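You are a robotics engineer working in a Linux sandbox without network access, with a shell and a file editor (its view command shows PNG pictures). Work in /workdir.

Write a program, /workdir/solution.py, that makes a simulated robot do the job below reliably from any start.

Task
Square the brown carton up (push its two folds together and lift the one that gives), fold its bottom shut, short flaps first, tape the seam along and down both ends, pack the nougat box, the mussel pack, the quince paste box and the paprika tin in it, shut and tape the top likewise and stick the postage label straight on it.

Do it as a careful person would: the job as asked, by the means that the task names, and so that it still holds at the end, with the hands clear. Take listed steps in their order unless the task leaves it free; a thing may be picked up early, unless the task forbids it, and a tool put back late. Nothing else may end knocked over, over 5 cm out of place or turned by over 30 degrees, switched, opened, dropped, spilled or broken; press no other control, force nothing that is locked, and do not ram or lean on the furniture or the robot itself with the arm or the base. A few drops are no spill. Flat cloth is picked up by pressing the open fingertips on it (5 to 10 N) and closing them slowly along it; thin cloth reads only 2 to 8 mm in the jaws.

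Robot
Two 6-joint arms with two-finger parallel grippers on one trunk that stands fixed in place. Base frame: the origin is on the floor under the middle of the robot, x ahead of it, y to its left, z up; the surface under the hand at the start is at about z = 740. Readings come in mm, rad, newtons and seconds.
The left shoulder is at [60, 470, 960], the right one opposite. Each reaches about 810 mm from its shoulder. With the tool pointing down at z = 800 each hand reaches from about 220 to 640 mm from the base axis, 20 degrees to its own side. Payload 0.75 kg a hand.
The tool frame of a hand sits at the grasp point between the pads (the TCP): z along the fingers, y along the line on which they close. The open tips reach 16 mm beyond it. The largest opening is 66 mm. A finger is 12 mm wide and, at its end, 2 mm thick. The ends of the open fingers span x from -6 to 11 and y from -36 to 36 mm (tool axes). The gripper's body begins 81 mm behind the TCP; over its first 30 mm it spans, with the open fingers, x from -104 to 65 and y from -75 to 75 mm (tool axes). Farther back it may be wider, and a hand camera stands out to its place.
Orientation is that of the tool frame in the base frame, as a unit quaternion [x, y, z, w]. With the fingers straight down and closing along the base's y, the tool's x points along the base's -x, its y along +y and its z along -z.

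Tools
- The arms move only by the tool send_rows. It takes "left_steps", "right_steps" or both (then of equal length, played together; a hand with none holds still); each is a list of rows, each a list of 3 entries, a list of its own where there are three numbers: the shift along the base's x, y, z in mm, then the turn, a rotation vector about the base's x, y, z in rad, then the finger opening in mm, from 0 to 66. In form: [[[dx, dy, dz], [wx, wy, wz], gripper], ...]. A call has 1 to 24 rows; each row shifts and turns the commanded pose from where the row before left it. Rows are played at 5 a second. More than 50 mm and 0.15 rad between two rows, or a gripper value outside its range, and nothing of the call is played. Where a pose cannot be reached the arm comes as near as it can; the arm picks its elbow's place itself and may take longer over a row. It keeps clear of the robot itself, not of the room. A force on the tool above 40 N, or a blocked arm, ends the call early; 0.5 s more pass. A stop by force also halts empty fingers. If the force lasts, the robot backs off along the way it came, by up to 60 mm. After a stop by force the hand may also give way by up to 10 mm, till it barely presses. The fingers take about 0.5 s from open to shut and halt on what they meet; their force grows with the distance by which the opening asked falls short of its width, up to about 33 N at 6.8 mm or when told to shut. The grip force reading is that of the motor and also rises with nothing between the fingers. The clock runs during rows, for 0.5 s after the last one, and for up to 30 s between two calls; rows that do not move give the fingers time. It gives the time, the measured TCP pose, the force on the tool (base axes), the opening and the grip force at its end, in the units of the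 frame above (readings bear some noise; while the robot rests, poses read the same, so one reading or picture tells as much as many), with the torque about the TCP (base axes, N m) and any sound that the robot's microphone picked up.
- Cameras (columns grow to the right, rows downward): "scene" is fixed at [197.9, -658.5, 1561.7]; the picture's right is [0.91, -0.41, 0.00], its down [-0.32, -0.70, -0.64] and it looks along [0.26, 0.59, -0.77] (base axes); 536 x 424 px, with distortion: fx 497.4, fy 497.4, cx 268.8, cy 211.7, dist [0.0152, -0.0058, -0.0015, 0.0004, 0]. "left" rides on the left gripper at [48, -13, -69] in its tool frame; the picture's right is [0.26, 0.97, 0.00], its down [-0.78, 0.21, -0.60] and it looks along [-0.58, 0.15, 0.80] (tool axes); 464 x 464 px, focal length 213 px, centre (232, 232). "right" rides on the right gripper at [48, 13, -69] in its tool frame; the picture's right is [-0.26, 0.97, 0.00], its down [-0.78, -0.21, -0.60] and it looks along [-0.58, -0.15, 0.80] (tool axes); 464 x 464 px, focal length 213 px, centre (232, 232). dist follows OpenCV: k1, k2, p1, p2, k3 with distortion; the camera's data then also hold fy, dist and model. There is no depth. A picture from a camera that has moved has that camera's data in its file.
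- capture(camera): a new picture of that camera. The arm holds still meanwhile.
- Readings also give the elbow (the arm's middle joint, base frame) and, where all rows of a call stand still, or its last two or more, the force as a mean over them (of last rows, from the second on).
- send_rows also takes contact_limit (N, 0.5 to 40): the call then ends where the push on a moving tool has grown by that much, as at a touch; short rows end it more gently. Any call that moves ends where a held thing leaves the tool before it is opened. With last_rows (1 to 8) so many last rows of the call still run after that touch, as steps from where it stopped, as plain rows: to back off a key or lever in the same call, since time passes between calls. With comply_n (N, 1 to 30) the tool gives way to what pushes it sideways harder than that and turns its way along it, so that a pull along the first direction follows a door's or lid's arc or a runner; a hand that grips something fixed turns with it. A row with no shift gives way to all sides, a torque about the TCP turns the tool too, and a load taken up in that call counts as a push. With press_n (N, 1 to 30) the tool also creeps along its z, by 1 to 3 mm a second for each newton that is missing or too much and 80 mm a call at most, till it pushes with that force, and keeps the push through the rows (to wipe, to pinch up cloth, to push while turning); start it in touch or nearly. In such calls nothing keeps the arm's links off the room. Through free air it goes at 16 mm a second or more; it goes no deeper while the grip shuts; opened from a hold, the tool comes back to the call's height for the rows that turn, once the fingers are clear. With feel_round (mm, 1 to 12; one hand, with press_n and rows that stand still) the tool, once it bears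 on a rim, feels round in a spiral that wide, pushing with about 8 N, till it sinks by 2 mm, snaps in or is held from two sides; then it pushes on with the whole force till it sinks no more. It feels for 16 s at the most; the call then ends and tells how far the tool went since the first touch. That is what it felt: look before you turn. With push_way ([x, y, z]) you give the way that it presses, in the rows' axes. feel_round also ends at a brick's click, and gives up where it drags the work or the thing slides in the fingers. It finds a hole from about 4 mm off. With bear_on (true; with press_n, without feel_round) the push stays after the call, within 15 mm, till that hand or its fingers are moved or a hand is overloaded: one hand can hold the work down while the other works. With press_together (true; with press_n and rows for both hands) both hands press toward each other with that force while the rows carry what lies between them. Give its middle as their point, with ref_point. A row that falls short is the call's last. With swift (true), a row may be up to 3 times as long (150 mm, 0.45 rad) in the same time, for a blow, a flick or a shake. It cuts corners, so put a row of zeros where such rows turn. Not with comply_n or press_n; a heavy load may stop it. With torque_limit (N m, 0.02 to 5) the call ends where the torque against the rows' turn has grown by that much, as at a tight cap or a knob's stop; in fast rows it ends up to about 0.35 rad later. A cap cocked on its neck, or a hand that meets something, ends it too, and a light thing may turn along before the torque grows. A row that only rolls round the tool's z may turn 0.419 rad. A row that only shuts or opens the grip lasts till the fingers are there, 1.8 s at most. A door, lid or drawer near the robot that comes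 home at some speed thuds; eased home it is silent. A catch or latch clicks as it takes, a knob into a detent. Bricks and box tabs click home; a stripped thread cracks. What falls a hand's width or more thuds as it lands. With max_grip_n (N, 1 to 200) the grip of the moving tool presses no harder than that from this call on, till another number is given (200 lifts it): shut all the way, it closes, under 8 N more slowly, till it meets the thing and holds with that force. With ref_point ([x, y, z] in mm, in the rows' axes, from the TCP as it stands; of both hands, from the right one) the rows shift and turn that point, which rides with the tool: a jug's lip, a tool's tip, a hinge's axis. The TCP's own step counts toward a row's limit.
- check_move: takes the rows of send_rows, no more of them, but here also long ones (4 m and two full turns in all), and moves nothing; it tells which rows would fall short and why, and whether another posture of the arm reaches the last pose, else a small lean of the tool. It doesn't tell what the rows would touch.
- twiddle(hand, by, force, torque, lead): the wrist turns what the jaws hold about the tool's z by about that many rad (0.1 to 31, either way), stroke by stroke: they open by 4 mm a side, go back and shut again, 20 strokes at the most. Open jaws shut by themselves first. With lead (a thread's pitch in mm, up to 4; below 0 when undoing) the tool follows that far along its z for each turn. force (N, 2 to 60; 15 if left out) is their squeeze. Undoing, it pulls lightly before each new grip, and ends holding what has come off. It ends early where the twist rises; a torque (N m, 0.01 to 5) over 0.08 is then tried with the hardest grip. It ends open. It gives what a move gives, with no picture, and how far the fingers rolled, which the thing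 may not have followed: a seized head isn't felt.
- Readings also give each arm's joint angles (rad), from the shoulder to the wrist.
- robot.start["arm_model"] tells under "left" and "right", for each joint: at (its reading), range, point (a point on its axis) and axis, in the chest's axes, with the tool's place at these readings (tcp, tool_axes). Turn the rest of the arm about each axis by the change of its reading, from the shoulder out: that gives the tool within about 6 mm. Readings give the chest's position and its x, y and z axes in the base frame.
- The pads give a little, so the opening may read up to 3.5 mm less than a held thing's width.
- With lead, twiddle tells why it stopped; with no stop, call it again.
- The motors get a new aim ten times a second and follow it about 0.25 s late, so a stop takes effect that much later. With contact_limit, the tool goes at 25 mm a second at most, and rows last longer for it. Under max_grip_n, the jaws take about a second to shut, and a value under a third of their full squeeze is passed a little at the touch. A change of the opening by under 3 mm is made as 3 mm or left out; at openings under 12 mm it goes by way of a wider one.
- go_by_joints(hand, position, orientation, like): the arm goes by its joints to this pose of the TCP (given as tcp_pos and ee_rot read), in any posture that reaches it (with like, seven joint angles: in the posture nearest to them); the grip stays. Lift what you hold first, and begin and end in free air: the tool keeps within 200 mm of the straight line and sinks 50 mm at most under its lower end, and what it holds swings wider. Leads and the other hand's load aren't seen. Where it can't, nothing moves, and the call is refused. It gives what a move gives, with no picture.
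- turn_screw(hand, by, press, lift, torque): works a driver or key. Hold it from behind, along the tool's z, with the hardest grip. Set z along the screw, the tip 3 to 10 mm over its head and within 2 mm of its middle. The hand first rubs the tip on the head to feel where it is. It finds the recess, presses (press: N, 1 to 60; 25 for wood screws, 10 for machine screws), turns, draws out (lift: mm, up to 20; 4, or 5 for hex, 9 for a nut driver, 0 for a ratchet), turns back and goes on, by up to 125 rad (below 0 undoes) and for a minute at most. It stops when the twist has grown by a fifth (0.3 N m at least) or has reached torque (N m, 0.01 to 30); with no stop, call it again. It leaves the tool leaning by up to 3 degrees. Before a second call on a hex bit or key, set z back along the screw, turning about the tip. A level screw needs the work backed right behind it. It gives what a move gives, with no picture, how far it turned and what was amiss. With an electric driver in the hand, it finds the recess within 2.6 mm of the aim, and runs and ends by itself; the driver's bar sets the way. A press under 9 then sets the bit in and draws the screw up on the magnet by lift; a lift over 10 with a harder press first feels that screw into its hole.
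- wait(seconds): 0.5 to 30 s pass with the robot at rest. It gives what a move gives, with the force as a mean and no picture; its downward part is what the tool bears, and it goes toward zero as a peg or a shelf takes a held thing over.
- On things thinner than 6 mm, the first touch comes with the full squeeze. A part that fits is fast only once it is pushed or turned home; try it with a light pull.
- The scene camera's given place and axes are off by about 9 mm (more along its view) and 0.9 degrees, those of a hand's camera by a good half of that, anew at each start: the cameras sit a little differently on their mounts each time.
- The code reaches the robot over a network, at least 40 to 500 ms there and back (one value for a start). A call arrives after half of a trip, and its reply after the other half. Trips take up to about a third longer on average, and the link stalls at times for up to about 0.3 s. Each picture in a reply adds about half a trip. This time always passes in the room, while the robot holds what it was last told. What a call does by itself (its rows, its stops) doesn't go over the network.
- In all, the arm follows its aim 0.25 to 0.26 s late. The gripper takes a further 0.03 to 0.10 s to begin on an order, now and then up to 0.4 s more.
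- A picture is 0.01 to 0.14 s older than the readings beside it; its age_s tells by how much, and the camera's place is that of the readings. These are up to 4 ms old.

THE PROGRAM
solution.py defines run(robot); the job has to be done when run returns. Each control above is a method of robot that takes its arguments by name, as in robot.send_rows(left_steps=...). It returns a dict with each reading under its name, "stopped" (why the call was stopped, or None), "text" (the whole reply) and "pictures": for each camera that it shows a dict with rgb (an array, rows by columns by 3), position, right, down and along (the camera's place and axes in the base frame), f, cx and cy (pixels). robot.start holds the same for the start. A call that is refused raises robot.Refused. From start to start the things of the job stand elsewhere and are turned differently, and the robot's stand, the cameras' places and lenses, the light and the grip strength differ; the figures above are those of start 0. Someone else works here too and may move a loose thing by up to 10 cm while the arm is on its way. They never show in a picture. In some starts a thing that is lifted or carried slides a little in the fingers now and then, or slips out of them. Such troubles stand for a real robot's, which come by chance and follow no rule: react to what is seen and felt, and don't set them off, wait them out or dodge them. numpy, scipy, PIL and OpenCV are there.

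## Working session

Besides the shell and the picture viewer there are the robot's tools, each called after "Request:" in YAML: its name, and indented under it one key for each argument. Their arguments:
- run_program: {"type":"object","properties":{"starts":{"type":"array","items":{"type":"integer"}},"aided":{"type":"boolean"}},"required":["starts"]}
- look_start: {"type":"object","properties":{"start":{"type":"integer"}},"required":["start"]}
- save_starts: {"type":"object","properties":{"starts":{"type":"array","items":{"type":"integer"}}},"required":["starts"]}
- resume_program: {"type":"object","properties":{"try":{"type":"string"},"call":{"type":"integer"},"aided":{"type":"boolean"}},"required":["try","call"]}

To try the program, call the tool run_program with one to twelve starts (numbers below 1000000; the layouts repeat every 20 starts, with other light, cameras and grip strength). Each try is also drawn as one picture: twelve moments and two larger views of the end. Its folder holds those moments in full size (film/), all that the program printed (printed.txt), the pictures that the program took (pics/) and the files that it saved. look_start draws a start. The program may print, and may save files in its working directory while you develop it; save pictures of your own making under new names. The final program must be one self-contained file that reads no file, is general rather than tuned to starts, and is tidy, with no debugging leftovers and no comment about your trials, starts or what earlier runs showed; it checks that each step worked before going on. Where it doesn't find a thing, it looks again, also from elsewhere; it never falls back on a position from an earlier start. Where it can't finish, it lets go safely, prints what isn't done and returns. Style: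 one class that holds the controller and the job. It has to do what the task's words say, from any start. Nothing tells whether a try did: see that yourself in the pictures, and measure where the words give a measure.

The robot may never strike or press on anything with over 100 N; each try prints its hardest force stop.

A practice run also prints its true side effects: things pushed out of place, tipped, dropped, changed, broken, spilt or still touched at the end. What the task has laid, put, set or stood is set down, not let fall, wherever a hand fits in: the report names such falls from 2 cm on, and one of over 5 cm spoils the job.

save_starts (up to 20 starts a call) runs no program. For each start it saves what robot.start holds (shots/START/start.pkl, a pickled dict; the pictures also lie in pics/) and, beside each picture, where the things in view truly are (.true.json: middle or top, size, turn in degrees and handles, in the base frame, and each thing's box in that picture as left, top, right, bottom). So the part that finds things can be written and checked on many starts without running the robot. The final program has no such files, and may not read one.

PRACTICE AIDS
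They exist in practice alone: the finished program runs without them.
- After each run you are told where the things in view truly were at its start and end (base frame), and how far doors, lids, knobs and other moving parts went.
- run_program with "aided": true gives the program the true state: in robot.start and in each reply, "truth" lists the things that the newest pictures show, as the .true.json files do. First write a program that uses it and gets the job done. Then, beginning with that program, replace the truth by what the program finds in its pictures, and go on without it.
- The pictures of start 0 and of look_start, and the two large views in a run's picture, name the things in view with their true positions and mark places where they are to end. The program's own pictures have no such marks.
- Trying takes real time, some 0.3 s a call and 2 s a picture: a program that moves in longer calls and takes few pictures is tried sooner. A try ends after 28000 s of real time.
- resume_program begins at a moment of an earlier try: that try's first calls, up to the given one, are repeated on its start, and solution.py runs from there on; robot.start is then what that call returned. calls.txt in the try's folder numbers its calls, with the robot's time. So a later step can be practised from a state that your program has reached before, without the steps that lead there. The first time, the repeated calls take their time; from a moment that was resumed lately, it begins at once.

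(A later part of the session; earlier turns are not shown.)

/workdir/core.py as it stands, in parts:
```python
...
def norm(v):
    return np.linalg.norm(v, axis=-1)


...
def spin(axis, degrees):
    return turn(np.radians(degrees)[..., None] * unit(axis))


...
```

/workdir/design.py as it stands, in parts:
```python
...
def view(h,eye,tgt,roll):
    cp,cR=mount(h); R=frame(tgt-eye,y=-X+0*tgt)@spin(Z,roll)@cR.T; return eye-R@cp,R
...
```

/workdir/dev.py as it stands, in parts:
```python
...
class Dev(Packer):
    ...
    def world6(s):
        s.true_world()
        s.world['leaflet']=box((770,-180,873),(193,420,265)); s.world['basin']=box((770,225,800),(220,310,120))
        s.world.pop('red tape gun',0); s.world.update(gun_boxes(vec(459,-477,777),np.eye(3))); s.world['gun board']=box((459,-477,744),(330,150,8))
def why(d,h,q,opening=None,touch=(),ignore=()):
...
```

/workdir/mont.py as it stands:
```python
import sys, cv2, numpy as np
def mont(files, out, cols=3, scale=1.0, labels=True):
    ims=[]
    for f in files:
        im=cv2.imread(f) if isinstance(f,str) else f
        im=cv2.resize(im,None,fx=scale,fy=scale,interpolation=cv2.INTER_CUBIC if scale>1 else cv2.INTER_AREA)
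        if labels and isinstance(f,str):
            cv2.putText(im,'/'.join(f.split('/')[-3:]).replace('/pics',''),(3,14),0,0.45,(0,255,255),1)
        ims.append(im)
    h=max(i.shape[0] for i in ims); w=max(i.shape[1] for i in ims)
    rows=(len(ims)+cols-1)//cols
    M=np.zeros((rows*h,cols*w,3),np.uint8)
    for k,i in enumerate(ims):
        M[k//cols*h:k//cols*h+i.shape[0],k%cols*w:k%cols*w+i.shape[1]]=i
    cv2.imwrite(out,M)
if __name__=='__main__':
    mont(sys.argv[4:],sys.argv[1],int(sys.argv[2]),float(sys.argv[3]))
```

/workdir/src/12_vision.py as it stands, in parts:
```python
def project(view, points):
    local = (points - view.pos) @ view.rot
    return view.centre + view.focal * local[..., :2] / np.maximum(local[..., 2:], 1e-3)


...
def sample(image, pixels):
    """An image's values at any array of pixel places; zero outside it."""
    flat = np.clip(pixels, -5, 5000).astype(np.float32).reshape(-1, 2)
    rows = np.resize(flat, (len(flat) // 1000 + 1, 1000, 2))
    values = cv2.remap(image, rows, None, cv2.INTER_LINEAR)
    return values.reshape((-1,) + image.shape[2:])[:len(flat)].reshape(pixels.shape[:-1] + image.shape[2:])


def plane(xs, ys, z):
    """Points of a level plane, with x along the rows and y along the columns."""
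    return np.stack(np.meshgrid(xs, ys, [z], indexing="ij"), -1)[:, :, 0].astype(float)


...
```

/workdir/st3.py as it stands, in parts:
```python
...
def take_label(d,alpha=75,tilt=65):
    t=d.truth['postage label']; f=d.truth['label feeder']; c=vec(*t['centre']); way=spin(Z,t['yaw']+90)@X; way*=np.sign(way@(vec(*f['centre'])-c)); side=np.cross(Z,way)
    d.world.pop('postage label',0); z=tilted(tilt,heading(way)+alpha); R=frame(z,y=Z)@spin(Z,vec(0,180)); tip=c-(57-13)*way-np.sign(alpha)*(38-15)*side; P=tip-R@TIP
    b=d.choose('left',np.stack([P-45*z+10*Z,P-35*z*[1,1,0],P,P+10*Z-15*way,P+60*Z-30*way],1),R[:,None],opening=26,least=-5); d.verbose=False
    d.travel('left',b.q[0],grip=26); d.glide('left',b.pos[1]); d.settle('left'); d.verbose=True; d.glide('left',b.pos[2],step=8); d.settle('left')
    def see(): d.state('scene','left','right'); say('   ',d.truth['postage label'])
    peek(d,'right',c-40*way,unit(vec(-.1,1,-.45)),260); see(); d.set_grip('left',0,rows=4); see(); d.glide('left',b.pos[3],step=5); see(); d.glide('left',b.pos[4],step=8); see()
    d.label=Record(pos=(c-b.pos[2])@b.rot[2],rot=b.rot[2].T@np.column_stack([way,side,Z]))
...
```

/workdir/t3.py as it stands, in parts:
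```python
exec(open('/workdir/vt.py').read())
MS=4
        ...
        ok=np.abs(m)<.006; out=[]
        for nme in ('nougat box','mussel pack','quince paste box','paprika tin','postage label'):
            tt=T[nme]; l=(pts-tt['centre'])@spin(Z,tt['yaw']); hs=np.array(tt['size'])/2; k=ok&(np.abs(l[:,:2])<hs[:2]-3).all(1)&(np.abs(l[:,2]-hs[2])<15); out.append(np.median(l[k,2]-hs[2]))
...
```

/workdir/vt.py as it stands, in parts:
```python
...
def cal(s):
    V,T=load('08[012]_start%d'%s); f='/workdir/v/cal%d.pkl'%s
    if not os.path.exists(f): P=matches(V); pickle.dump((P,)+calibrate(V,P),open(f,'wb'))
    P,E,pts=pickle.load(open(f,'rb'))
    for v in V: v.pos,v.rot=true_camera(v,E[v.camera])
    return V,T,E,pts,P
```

View /workdir/v/a.png

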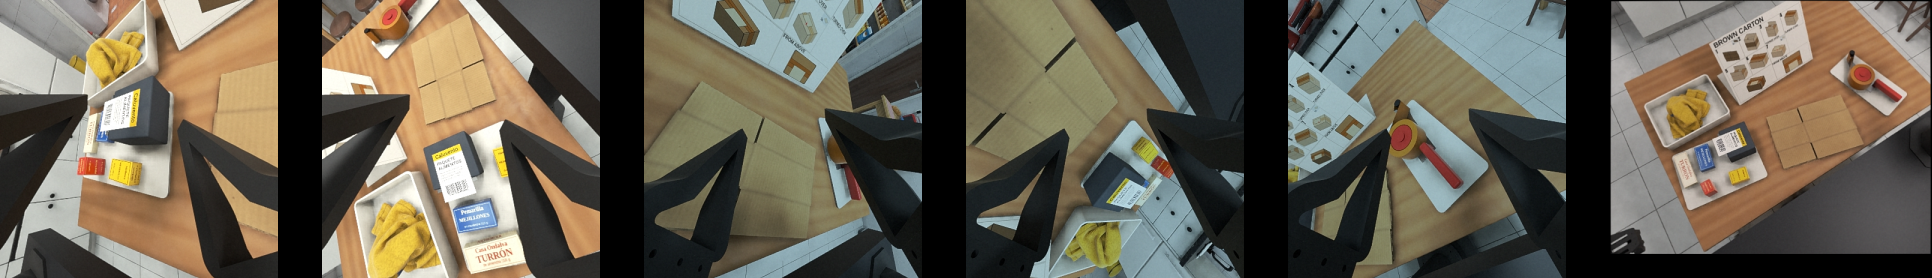

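```bash
cd /workdir; cat >> src/12_vision.py <<'E'

def tones(rgb):
    """Brightness, red against green and green against blue, all as logarithms."""
    r, g, b = np.moveaxis(np.log(rgb.astype(np.float32) + 10), -1, 0)
    return np.stack([(r + 2 * g + b) / 4, r - g, g - b], -1)


def colour_cast(views):
    """The tones of white in some pictures of one camera."""
    tone = np.concatenate([tones(view.rgb)[view.clear > 0][::7] for view in views])
    tone = tone[tone[:, 0] > np.percentile(tone[:, 0], 60)]
    tone = tone[tone[:, 2] < np.percentile(tone[:, 2], 15) + 0.06]
    return np.median(tone, 0)

E
cat > t2.py <<'E'
exec(open('/workdir/vt.py').read())
def patch(c,yaw,sx,sy): return (plane(np.linspace(-sx,sx,9),np.linspace(-sy,sy,9),0)@spin(Z,yaw).T+c).reshape(-1,3)
S={}; ims=[[],[],[],[]]
for s in range(20):
    V,T,E,pts,P=cal(s); c=T['brown carton inside']; u=spin(Z,c['yaw'])@X; cc=vec(*c['top'][:2],750)+u*70-np.cross(Z,u)*42
    R={'cart':patch(cc,c['yaw'],150,100)}
    for n in ('nougat box','mussel pack','quince paste box','paprika tin','postage label'): t=T[n]; R[n]=patch(vec(*t['centre'])+t['size'][2]/2*Z,t['yaw'],t['size'][0]/2-4,t['size'][1]/2-4)
    g=T['red tape gun']; gp=vec(*g['centre']); gR=spin(Z,g['yaw']); R['wood']=patch(gp*[1,1,0]+vec(240,-50,740),0,40,60); R['handle']=patch(gp+gR@vec(-100,-18,14),g['yaw'],40,6); R['roll']=patch(gp+gR@vec(35,56,29),g['yaw'],10,3); R['board']=patch(gp+gR@vec(-100,35,-29),g['yaw'],40,10)
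    f=T['label feeder']; fp=vec(*f['centre']); fR=spin(Z,f['yaw']); R['feeder']=patch(fp+fR@vec(50,0,37),f['yaw'],4,40)
    for cam in ('left','right','scene'):
        W=colour_cast([v for v in V if v.camera==cam])
        for v in V:
            if v.camera!=cam: continue
            v.tone=tones(v.rgb)-W.astype('f')
            for k,p in R.items():
                uv=project(v,p); ok=sample(v.clear,uv)>.99
                if ok.sum()>60 and norm(p[0]-v.pos)<(450 if cam!='scene' else 2000): S.setdefault(k,[]).append(np.median(sample(v.tone,uv)[ok],0))
    for j,(p0,R0,z,w,h) in enumerate(((gp,gR,29,170,90),(gp,gR,14,170,90),(fp,fR,38,110,90),(cc,spin(Z,c['yaw']),0,200,140))):
        G=p0+plane(np.arange(-h,h,1.),np.arange(-w,w,1.),z)[...,[1,0,2]]*[1,-1,1]@R0.T; A=[]
        for v in V:
            uv=project(v,G); a=sample(v.rgb,uv).astype('f'); a[(sample(v.clear,uv)<.99)|(norm(G-v.pos)>480)]=np.nan; A.append(a)
        ims[j].append(np.nanmedian(A,0))
for k,A in S.items(): print('%-17s'%k,' | '.join(' '.join('%5.2f'%x for x in np.percentile(A,[2,50,98],axis=0)[:,j]) for j in range(3)))
o=[]
for A in ims:
    im=cv2.resize(np.nan_to_num(np.nanmedian(A,0)).astype('u1')[...,::-1].copy(),None,fx=2,fy=2,interpolation=cv2.INTER_CUBIC); H,W=im.shape[:2]
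    for x in range(W//2%40,W,40):
        for y in range(H//2%40,H,40): cv2.circle(im,(x,y),3 if (x,y)==(W//2,H//2) else 1,(0,255,0),-1)
    o.append(im)
mont(o,'v/a.png',2,1)
E
python3 t2.py 2>/dev/null
```

```text
mussel pack       -0.72 -0.41 -0.06 | -0.43 -0.24 -0.03 | -0.48 -0.34 -0.06
quince paste box  -0.41 -0.23  0.01 |  0.06  0.10  0.17 |  0.45  1.22  1.50
postage label     -0.06  0.13  0.27 | -0.01 -0.00  0.01 | -0.03 -0.01  0.01
feeder            -1.06 -0.79 -0.58 | -0.08 -0.05 -0.01 | -0.12 -0.09 -0.03
nougat box        -0.01  0.10  0.21 |  0.01  0.03  0.07 |  0.04  0.07  0.11
cart              -0.38 -0.26 -0.15 |  0.13  0.18  0.24 |  0.25  0.32  0.34
paprika tin       -1.10 -0.64 -0.35 |  0.51  0.80  1.23 |  0.17  0.38  0.54
handle            -0.94 -0.68 -0.51 |  0.74  0.92  1.02 |  0.04  0.07  0.10
roll              -0.78 -0.45 -0.27 |  0.26  0.37  0.48 |  0.40  0.74  0.86
board             -0.08  0.13  0.23 | -0.02  0.00  0.03 | -0.01  0.01  0.03
wood              -0.40 -0.32 -0.19 |  0.22  0.29  0.32 |  0.32  0.33  0.35
```

View /workdir/v/a.png

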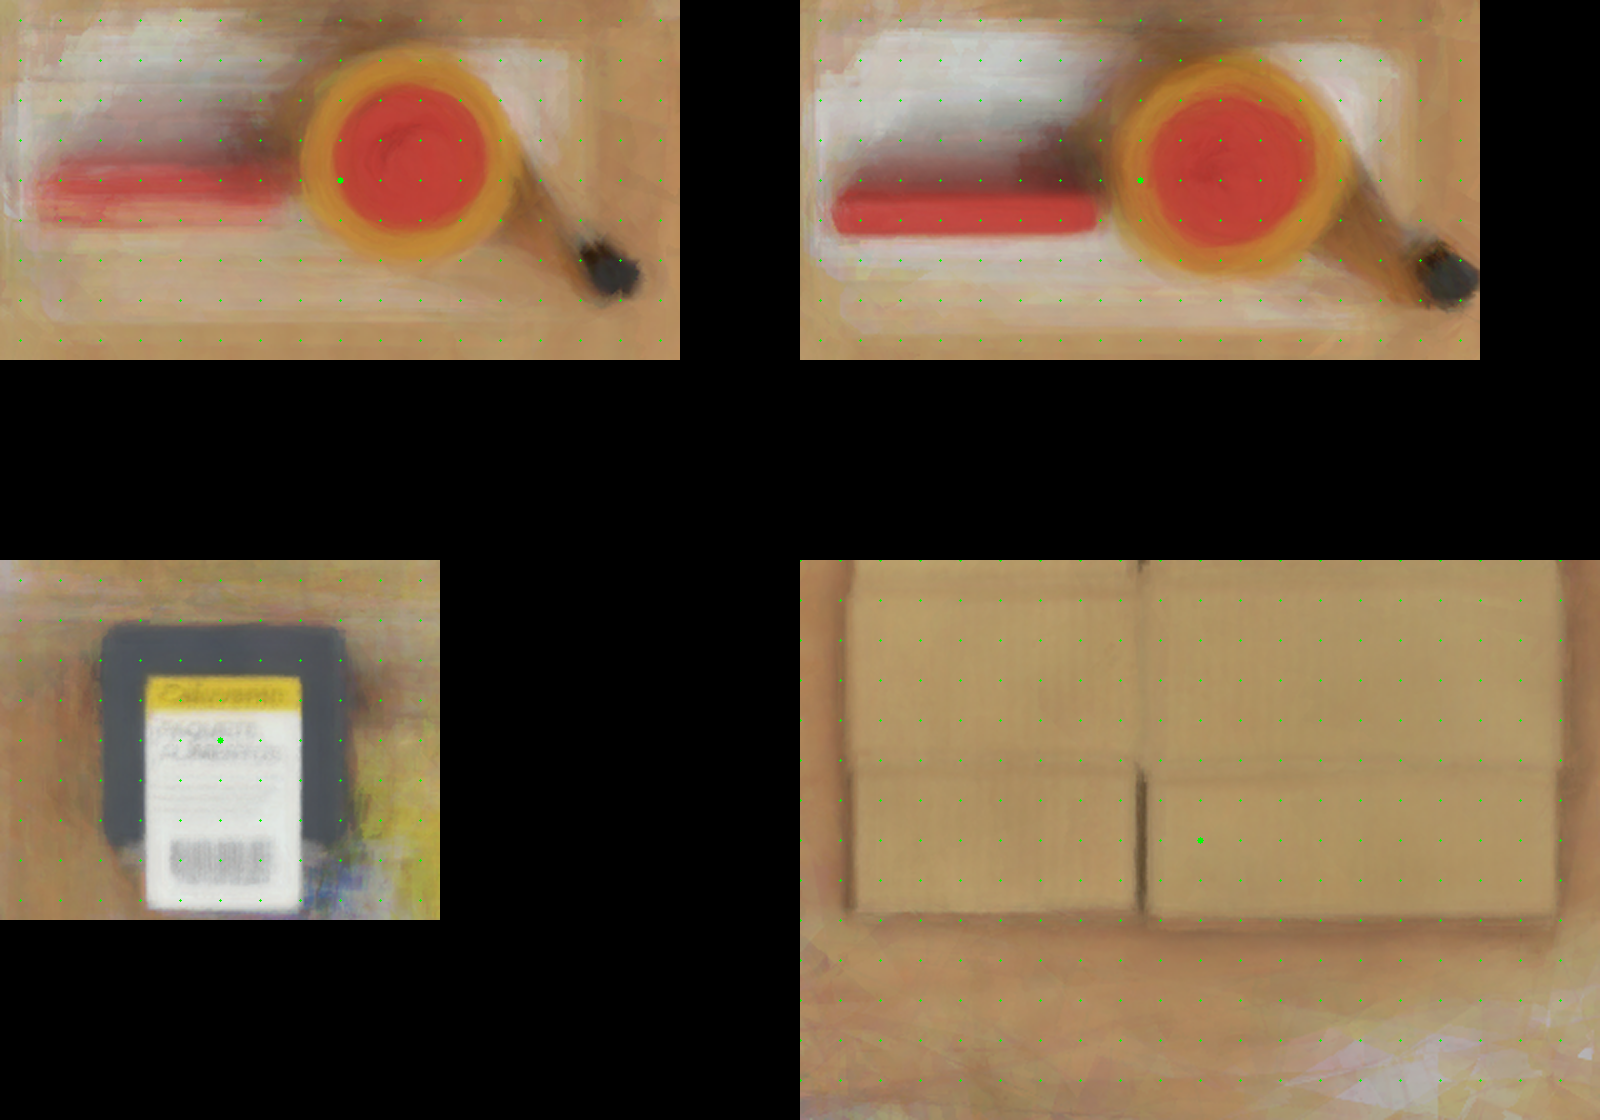

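```bash
cd /workdir; ls -la; wc -l src/*.py *.py
```

```text
total 288
drwxr-xr-x   9 agent agent  4096 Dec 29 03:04 .
drwxr-xr-x  22 root  root   4096 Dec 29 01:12 ..
drwxr-xr-x   2 agent agent  4096 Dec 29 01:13 __pycache__
-rw-r--r--   1 agent agent  1238 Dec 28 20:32 an1.py
-rw-r--r--   1 agent agent  4187 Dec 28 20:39 an2.py
-rw-r--r--   1 agent agent  1642 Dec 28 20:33 an3.py
-rw-r--r--   1 agent agent  1174 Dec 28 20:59 an4.py
-rw-r--r--   1 agent agent   653 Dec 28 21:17 an5.py
-rw-r--r--   1 agent agent  1709 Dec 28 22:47 an6.py
-rw-r--r--   1 agent agent   897 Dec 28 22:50 an7.py
-rw-r--r--   1 agent agent   752 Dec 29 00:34 an8.py
-rw-r--r--   1 agent agent   239 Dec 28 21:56 build.py
-rw-r--r--   1 agent agent   902 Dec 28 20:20 cam.py
-rw-r--r--   1 agent agent 32831 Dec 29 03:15 core.py
-rw-r--r--   1 agent agent   506 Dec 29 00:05 crop.py
-rw-r--r--   1 agent agent  2821 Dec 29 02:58 design.py
-rw-r--r--   1 agent agent  5438 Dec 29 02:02 dev.py
-rw-r--r--   1 agent agent  1985 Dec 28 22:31 exp_buckle.py
-rw-r--r--   1 agent agent   793 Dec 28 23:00 fake.py
-rw-r--r--   1 agent agent   620 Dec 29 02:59 fake0.py
-rwxr-xr-x   1 agent agent   380 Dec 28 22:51 last.sh
-rw-r--r--   1 agent agent  1172 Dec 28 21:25 lay.py
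-rw-r--r--   1 agent agent 11515 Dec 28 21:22 lib.py
-rw-r--r--   1 agent agent   811 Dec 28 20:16 mont.py
drwxr-xr-x   2 agent agent  4096 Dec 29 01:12 pics
drwxr-xr-x 103 agent agent  4096 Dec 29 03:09 runs
drwxr-xr-x  22 agent agent  4096 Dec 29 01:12 shots
-rw-r--r--   1 agent agent   105 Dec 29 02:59 solution.py
drwxr-xr-x   2 agent agent  4096 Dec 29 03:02 src
-rw-r--r--   1 agent agent 29384 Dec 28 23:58 st1.py
-rw-r--r--   1 agent agent 13903 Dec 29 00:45 st2.py
-rw-r--r--   1 agent agent 14866 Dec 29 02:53 st3.py
drwxr-xr-x   3 agent agent  4096 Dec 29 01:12 start0
-rw-r--r--   1 agent agent 15424 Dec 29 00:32 stiff.pkl
-rw-r--r--   1 agent agent  1671 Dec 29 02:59 sv.py
-rw-r--r--   1 agent agent   994 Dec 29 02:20 t1.py
-rw-r--r--   1 agent agent  2285 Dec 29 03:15 t2.py
-rw-r--r--   1 agent agent  2705 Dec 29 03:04 t3.py
-rw-r--r--   1 agent agent  1252 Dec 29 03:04 t4.py
-rw-r--r--   1 agent agent   713 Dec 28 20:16 tr.py
drwxr-xr-x   2 agent agent  4096 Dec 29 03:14 v
-rw-r--r--   1 agent agent  1414 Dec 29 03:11 vt.py
    34 src/00_head.py
   158 src/10_math.py
   119 src/12_vision.py
    47 src/15_carton.py
   325 src/20_motion.py
    18 an1.py
    70 an2.py
    29 an3.py
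    15 an4.py
     7 an5.py
    22 an6.py
    13 an7.py
    13 an8.py
     4 build.py
    17 cam.py
   684 core.py
     7 crop.py
    34 design.py
   102 dev.py
    27 exp_buckle.py
    15 fake.py
    15 fake0.py
    19 lay.py
   202 lib.py
    17 mont.py
     3 solution.py
   415 st1.py
   170 st2.py
   175 st3.py
    20 sv.py
    17 t1.py
    30 t2.py
    37 t3.py
    18 t4.py
    21 tr.py
    21 vt.py
  2940 total
```

```bash
cd /workdir; cat src/00_head.py src/10_math.py src/12_vision.py src/15_carton.py
```

```text
"""Squares up a flat carton, shuts and tapes its bottom, packs it, seals it and labels it.

Lengths are in mm and poses are true poses in the base frame: the joint readings plus
offsets that the program finds from its own pictures.
"""
import itertools
from types import SimpleNamespace as Record

import cv2
import numpy as np
from scipy.optimize import least_squares
from scipy.sparse.csgraph import dijkstra
from scipy.spatial.transform import Rotation

X, Y, Z = np.eye(3)
SIDE = {"left": -1.0, "right": 1.0}
OTHER = {"left": "right", "right": "left"}
TABLE = 740.0

# The arms.
LOW = np.array([-3.054, -1.815, 0.035, -3.054, -1.832, -3.054])
HIGH = np.array([3.054, 1.221, 3.106, 3.054, 2.199, 3.054])
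UPPER_ARM, ELBOW_BEND, FOREARM, HAND = np.hypot(300, 60), np.arctan2(60, 300), 300.0, 199.7
STIFFNESS = np.array([200.0, 300.0, 300.0, 100.0, 100.0, 30.0])
JOINT_COST = np.array([1.5, 1.5, 1.2, 0.6, 0.7, 0.5])
TIP = np.array([0.0, 0.0, 16.0])
OPEN = 66.0


# The carton: its inner size, its flaps and its board. Walls go front, right, back, left; ends go bottom, top.
LENGTH, WIDTH, FLAP, BOARD = 210.0, 145.0, 73.0, 3.7
FRONT, RIGHT, BACK, LEFT = range(4)
BOTTOM, TOP = range(2)
HINGE = (48.5, 45.0, 48.5, 45.0)

def vec(*values):
    return np.array(values, float)


def norm(v):
    return np.linalg.norm(v, axis=-1)


def unit(v):
    v = np.asarray(v, float)
    return v / norm(v)[..., None]


def wrap(angle, period=2 * np.pi):
    return (angle + period / 2) % period - period / 2


def turn(rotvec):
    rotvec = np.asarray(rotvec, float)
    return Rotation.from_rotvec(rotvec.reshape(-1, 3)).as_matrix().reshape(rotvec.shape + (3,))


def spin(axis, degrees):
    return turn(np.radians(degrees)[..., None] * unit(axis))


def rotvec(rot):
    return Rotation.from_matrix(rot.reshape(-1, 3, 3)).as_rotvec().reshape(rot.shape[:-1])


def heading(v):
    return np.degrees(np.arctan2(v[1], v[0]))


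def frame(z, x=None, y=None):
    """The rotation with this z axis and its x (or y) axis as near as can be to the one given."""
    z = unit(z)
    x = np.cross(y, z) if x is None else np.asarray(x, float)
    x = unit(x - z * (x * z).sum(-1, keepdims=True))
    return np.stack([x, np.cross(z, x), z + 0 * x], -1)


def about(axis, angle):
    """Rotations about a coordinate axis (0, 1 or 2), for an array of angles in rad."""
    rot = np.zeros(np.shape(angle) + (3, 3))
    i, j = (axis + 1) % 3, (axis + 2) % 3
    rot[..., axis, axis] = 1
    rot[..., i, i] = rot[..., j, j] = np.cos(angle)
    rot[..., j, i] = np.sin(angle)
    rot[..., i, j] = -rot[..., j, i]
    return rot


def shoulder(hand):
    return vec(60, -470 * SIDE[hand], 960)


def links(hand, q):
    """Elbow, wrist, TCP and tool rotation for joint angles q (any number of them at once)."""
    s = SIDE[hand]
    base = about(2, s * q[..., 0])
    elbow = shoulder(hand) + UPPER_ARM * (base @ about(1, q[..., 1] + ELBOW_BEND))[..., 2]
    fore = base @ about(1, q[..., 1] + q[..., 2])
    wrist = elbow + FOREARM * fore[..., 2]
    rot = fore @ about(2, s * q[..., 3]) @ about(1, q[..., 4]) @ about(2, s * q[..., 5])
    return elbow, wrist, wrist + HAND * rot[..., 2], rot


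def forward(hand, q):
    return links(hand, q)[2:]


def inverse(hand, pos, rot, flipped=False):
    """Joint angles for tool poses, NaN where the pose is too far."""
    s = SIDE[hand]
    w = pos - HAND * rot[..., 2] - shoulder(hand)
    cos = ((w * w).sum(-1) - UPPER_ARM ** 2 - FOREARM ** 2) / (2 * UPPER_ARM * FOREARM)
    bend = np.arccos(np.clip(cos, -1, 1))
    q1 = np.arctan2(w[..., 1], w[..., 0])
    q2 = (np.arctan2(np.hypot(w[..., 0], w[..., 1]), w[..., 2]) - ELBOW_BEND
          - np.arctan2(FOREARM * np.sin(bend), UPPER_ARM + FOREARM * np.cos(bend)))
    q3 = bend + ELBOW_BEND
    m = np.swapaxes(about(2, q1) @ about(1, q2 + q3), -1, -2) @ rot
    q4 = wrap(s * np.arctan2(m[..., 1, 2], m[..., 0, 2]) + np.pi * flipped)
    q5 = np.arccos(np.clip(m[..., 2, 2], -1, 1)) * (-1 if flipped else 1)
    q6 = wrap(s * np.arctan2(m[..., 2, 1], -m[..., 2, 0]) + np.pi * flipped)
    q = np.stack([s * q1, q2, q3, q4, q5, q6], -1)
    return np.where(np.abs(cos)[..., None] <= 1, q, np.nan)


def joint_drag(hand, q):
    """How far each joint sags under the arm's weight, and how far its friction makes it trail (rad)."""
    elbow, wrist, _, rot = links(hand, q)
    lever = 0.35 * elbow + 0.65 * wrist + 32 * rot[:, 2] - shoulder(hand)
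    weight = np.hypot(lever[0], lever[1]) / 400
    return vec(0, 26 * weight, 4, 0, 1, 0) / 1000, vec(3.6, 7.5 + 13 * weight, 7.2, 3.6, 4.5, 4.3) / 1000


def joint_give(hand, q, force, point):
    """How far the joints give when a point of the tool (in its own frame) pushes with a force."""
    pos, rot = forward(hand, np.vstack([q, q + 1e-5 * np.eye(6)]))
    places = pos + rot @ point
    return (places[1:] - places[0]) @ force / 1e-2 / STIFFNESS


def between(start, end, count):
    """Poses after start up to end, in count even steps."""
    part = np.arange(1, count + 1)[:, None] / count
    swing = rotvec(end[1] @ start[1].T)
    return start[0] + part * (end[0] - start[0]), turn(part * swing) @ start[1]


def box(centre, size, rot=None, corner=0.0):
    """A box whose edges along its z are rounded by corner."""
    return Record(centre=np.array(centre, float), half=np.array(size, float) / 2,
                  rot=np.eye(3) if rot is None else rot, corner=corner)


def box_distance(b, points):
    def outside(s, t):
        return np.hypot(np.maximum(s, 0), np.maximum(t, 0)) + np.minimum(np.maximum(s, t), 0)

    d = np.abs((points - b.centre) @ b.rot) - b.half
    return outside(outside(d[..., 0] + b.corner, d[..., 1] + b.corner) - b.corner, d[..., 2])


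def gun_boxes(pos, rot):
    """The tape gun's roll, handle and head; its x points from the handle to the roller."""
    parts = {"gun roll": ((35, 9, 0), (108, 108, 58), 54), "gun handle": ((-87, -18, -3), (134, 24, 34), 0),
             "gun head": ((112, -30, 0), (84, 66, 58), 20)}
    return {name: box(pos + rot @ vec(*at), size, rot, corner) for name, (at, size, corner) in parts.items()}


def fill(b, radius):
    """Balls (x, y, z, radius) that roughly fill a box."""
    radius = min(radius, max(b.half.min(), 5.0))
    spans = np.maximum(b.half - radius, 0)
    axes = [np.linspace(-s, s, int(np.ceil(s / radius * 1.2)) + 1) for s in spans]
    points = np.array(list(itertools.product(*axes))) @ b.rot.T + b.centre
    return np.column_stack([points, np.full(len(points), radius)])


def hand_balls(hand, opening):
    """Balls that fill the fingers, and balls that fill the rest of the hand, in the tool frame."""
    fingers, body = [], []
    for side in (-1, 1):
        for z in (15, 6, -4, -15, -27, -40):
            radius, half = 1 + (16 - z) * 0.197, 5 + (16 - z) * 0.41
            fingers += [(x * (half - radius), side * (opening / 2 + radius), z, radius) for x in (-1, 0, 1)]
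        body += [(x, side * (opening / 2 + 12), -64, 14) for x in (-9, 9)]
        body += [(-95, side * 15, -107, 10), (-95, side * 15, -133, 10)]
    body += [(x, y, -91, 12) for x in (-24, 14) for y in np.linspace(-64, 64, 7)]
    body += [(x, 13 * SIDE[hand], -84, 16) for x in (34, 51)]
    body += [(x, 0, -120, 25) for x in (-45, -78)]
    body += [(0, 0, z, 35) for z in (-120, -155, -190, -220)]
    return np.array(fingers, float), np.array(body, float)


def project(view, points):
    local = (points - view.pos) @ view.rot
    return view.centre + view.focal * local[..., :2] / np.maximum(local[..., 2:], 1e-3)


def sights(view, pixels):
    """The directions in which pixels look, in the camera's own axes."""
    return unit(np.insert((pixels - view.centre) / view.focal, 2, 1.0, axis=-1))


def sample(image, pixels):
    """An image's values at any array of pixel places; zero outside it."""
    flat = np.clip(pixels, -5, 5000).astype(np.float32).reshape(-1, 2)
    rows = np.resize(flat, (len(flat) // 1000 + 1, 1000, 2))
    values = cv2.remap(image, rows, None, cv2.INTER_LINEAR)
    return values.reshape((-1,) + image.shape[2:])[:len(flat)].reshape(pixels.shape[:-1] + image.shape[2:])


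def plane(xs, ys, z):
    """Points of a level plane, with x along the rows and y along the columns."""
    return np.stack(np.meshgrid(xs, ys, [z], indexing="ij"), -1)[:, :, 0].astype(float)


def open_sight(view, centres, radii):
    """1 where the picture is clear of some balls, else 0."""
    height, width = view.rgb.shape[:2]
    ways = sights(view, plane(np.arange(1.5, width, 4), np.arange(1.5, height, 4), 0)[..., :2]) @ view.rot.T
    to = centres - view.pos
    outside = norm(to) > radii + 5
    to, radii = to[outside], radii[outside]
    clear = (ways @ to.T < np.sqrt(norm(to) ** 2 - radii ** 2)).all(-1).T
    clear = cv2.resize(clear.astype(np.float32), (width, height), interpolation=cv2.INTER_NEAREST)
    return cv2.erode(clear, np.ones((7, 7)), borderValue=0)


def features(view, step=1.25):
    """Keypoints of a picture, found where it is laid out flat on the table: pixels, places, descriptors."""
    points = plane(np.arange(100, 1000, step), np.arange(-900, 650, step), TABLE + 20)
    pixels = project(view, points)
    grey = sample(cv2.cvtColor(view.rgb, cv2.COLOR_RGB2GRAY), pixels)
    steep = (view.pos - points)[..., 2] > 0.45 * norm(view.pos - points)
    mask = cv2.erode((steep & (sample(view.clear, pixels) > 0.99)).astype(np.uint8), np.ones((9, 9)))
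    sift = cv2.SIFT_create(1500, contrastThreshold=0.02)
    keys = {key.pt: cv2.KeyPoint(*key.pt, key.size, 0, key.response, key.octave) for key in sift.detect(grey, mask)}
    keys, descriptors = sift.compute(grey, [key for key in keys.values() if key.size < 14])
    if len(keys) < 2:
        return Record(pixels=np.zeros((0, 2)), places=np.zeros((0, 3)), descriptors=np.zeros((0, 128)))
    places = points[0, 0] + step * np.array([(key.pt[1] - 0.25, key.pt[0] - 0.25, 0) for key in keys])
    return Record(pixels=project(view, places), places=places, descriptors=unit(np.sqrt(descriptors)))


def matches(views):
    """Pairs of sights that seem to show the same spot: the two views' numbers and the two directions."""
    found, pairs = [features(view) for view in views], []
    for (i, a), (j, b) in itertools.combinations(enumerate(found), 2):
        if min(len(a.places), len(b.places)) < 2:
            continue
        far = np.sqrt(np.maximum(2 - 2 * a.descriptors @ b.descriptors.T, 0))
        far[norm(a.places[:, None] - b.places) > 200] = 2
        best, (first, second) = far.argmin(1), np.partition(far, 1, axis=1)[:, :2].T
        good = np.flatnonzero((first < 0.8 * second) & (first < 0.5) & (far.argmin(0)[best] == np.arange(len(best))))
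        pairs += [(i, j, sights(views[i], a.pixels[k]), sights(views[j], b.pixels[best[k]]))
                  for k in good[np.argsort(first[good])[:60]]]
    return [np.array(column) for column in zip(*pairs)]


def crossing(pos, rot, pairs):
    """Where pairs of sights pass each other, and the angle (rad) by which they miss."""
    i, j, a, b = pairs
    a, b, base = np.einsum("nij,nj->ni", rot[i], a), np.einsum("nij,nj->ni", rot[j], b), pos[j] - pos[i]
    across = np.cross(a, b)
    miss = (across * base).sum(-1) / np.hypot(norm(np.cross(a, base)), norm(np.cross(b, base)))
    far = (np.cross(base, b) * across).sum(-1) / np.maximum((across * across).sum(-1), 1e-9)
    return pos[i] + far[:, None] * a, miss


def true_camera(view, error):
    """A camera's place, given the errors of its arm's six joints and the shift and turn of its mount."""
    pos, rot = view.mount[0] + error[6:9], turn(error[9:]) @ view.mount[1]
    if view.camera == "scene":
        return pos, rot
    tool_pos, tool_rot = forward(view.camera, view.joints + error[:6])
    return tool_pos + tool_rot @ pos, tool_rot @ rot


def calibrate(views, pairs):
    """The errors of the cameras that make matching sights meet, and the points where they meet."""
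    usual = np.array([[0.04] * 6 + [5.0] * 3 + [0.006] * 3] * 2 + [[0.0] * 6 + [7.0] * 3 + [0.015] * 3])

    def errors(x):
        return dict(zip(("left", "right", "scene"), x.reshape(3, 12) * usual))

    def meet(x):
        return crossing(*map(np.array, zip(*[true_camera(view, errors(x)[view.camera]) for view in views])), pairs)

    x = np.zeros(36)
    for scale in np.repeat([0.05, 0.025, 0.012, 0.006, 0.003, 0.002, 0.002], 2):
        miss = meet(x)[1]
        weight = 1 / (1 + (miss / scale) ** 2) / max(scale, 0.004)
        slope = np.array([(meet(x + 1e-3 * step)[1] - miss) / 1e-3 * weight for step in np.eye(36)])
        x = x - np.linalg.solve(slope @ slope.T + np.eye(36), slope @ (miss * weight) + x)
    points, miss = meet(x)
    return errors(x), points[np.abs(miss) < 0.003]


def tones(rgb):
    """Brightness, red against green and green against blue, all as logarithms."""
    r, g, b = np.moveaxis(np.log(rgb.astype(np.float32) + 10), -1, 0)
    return np.stack([(r + 2 * g + b) / 4, r - g, g - b], -1)


def colour_cast(views):
    """The tones of white in some pictures of one camera."""
    tone = np.concatenate([tones(view.rgb)[view.clear > 0][::7] for view in views])
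    tone = tone[tone[:, 0] > np.percentile(tone[:, 0], 60)]
    tone = tone[tone[:, 2] < np.percentile(tone[:, 2], 15) + 0.06]
    return np.median(tone, 0)


def tilted(tilt, azimuth):
    """The direction that leans from straight down by tilt toward azimuth (degrees)."""
    t, a = np.radians(np.broadcast_arrays(tilt, azimuth))
    return np.stack([np.sin(t) * np.cos(a), np.sin(t) * np.sin(a), -np.cos(t)], -1)


def grid(*axes):
    return [values.ravel() for values in np.meshgrid(*axes, indexing="ij")]


def changed(record, **changes):
    return Record(**{**vars(record), **changes})


def wall(carton, index):
    """A wall's inner middle, its direction round the carton, its outward normal and its length.

    The carton's x runs along the front wall and its y from the bottom to the top; its angle is
    that of the fold between the front and the left wall, near 0 when flat and 90 when square.
    """
    u, axis, n = carton.rot.T
    e = u * np.cos(np.radians(carton.angle)) + n * np.sin(np.radians(carton.angle))
    along, middle, length = [(u, -e * WIDTH, LENGTH), (e, u * LENGTH, WIDTH),
                             (-u, e * WIDTH, LENGTH), (-e, -u * LENGTH, WIDTH)][index]
    return Record(middle=carton.pos + middle / 2, along=along, out=np.cross(axis, along), length=length)


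def flap(carton, end, index, angle=None):
    """A flap's hinge, the way from there to its edge and its outward normal, folded in by angle."""
    w, up = wall(carton, index), carton.rot[:, 1] * (2 * end - 1)
    angle = np.radians(carton.flaps[end, index] if angle is None else angle)
    return Record(hinge=w.middle + HINGE[index] * up, along=w.along, length=w.length - 4,
                  way=up * np.cos(angle) - w.out * np.sin(angle), out=w.out * np.cos(angle) + up * np.sin(angle))


def carton_boxes(carton):
    boxes = {}
    for index in range(4):
        w = wall(carton, index)
        boxes[f"carton wall {index}"] = box(w.middle + w.out * BOARD / 2, (w.length, 2 * HINGE[index], BOARD),
                                            frame(w.out, x=w.along))
        for end in (BOTTOM, TOP):
            f = flap(carton, end, index)
            boxes[f"carton flap {end}{index}"] = box(f.hinge + f.way * FLAP / 2 + f.out * BOARD / 2,
                                                     (f.length, FLAP, BOARD), frame(f.out, x=f.along))
    return boxes
```

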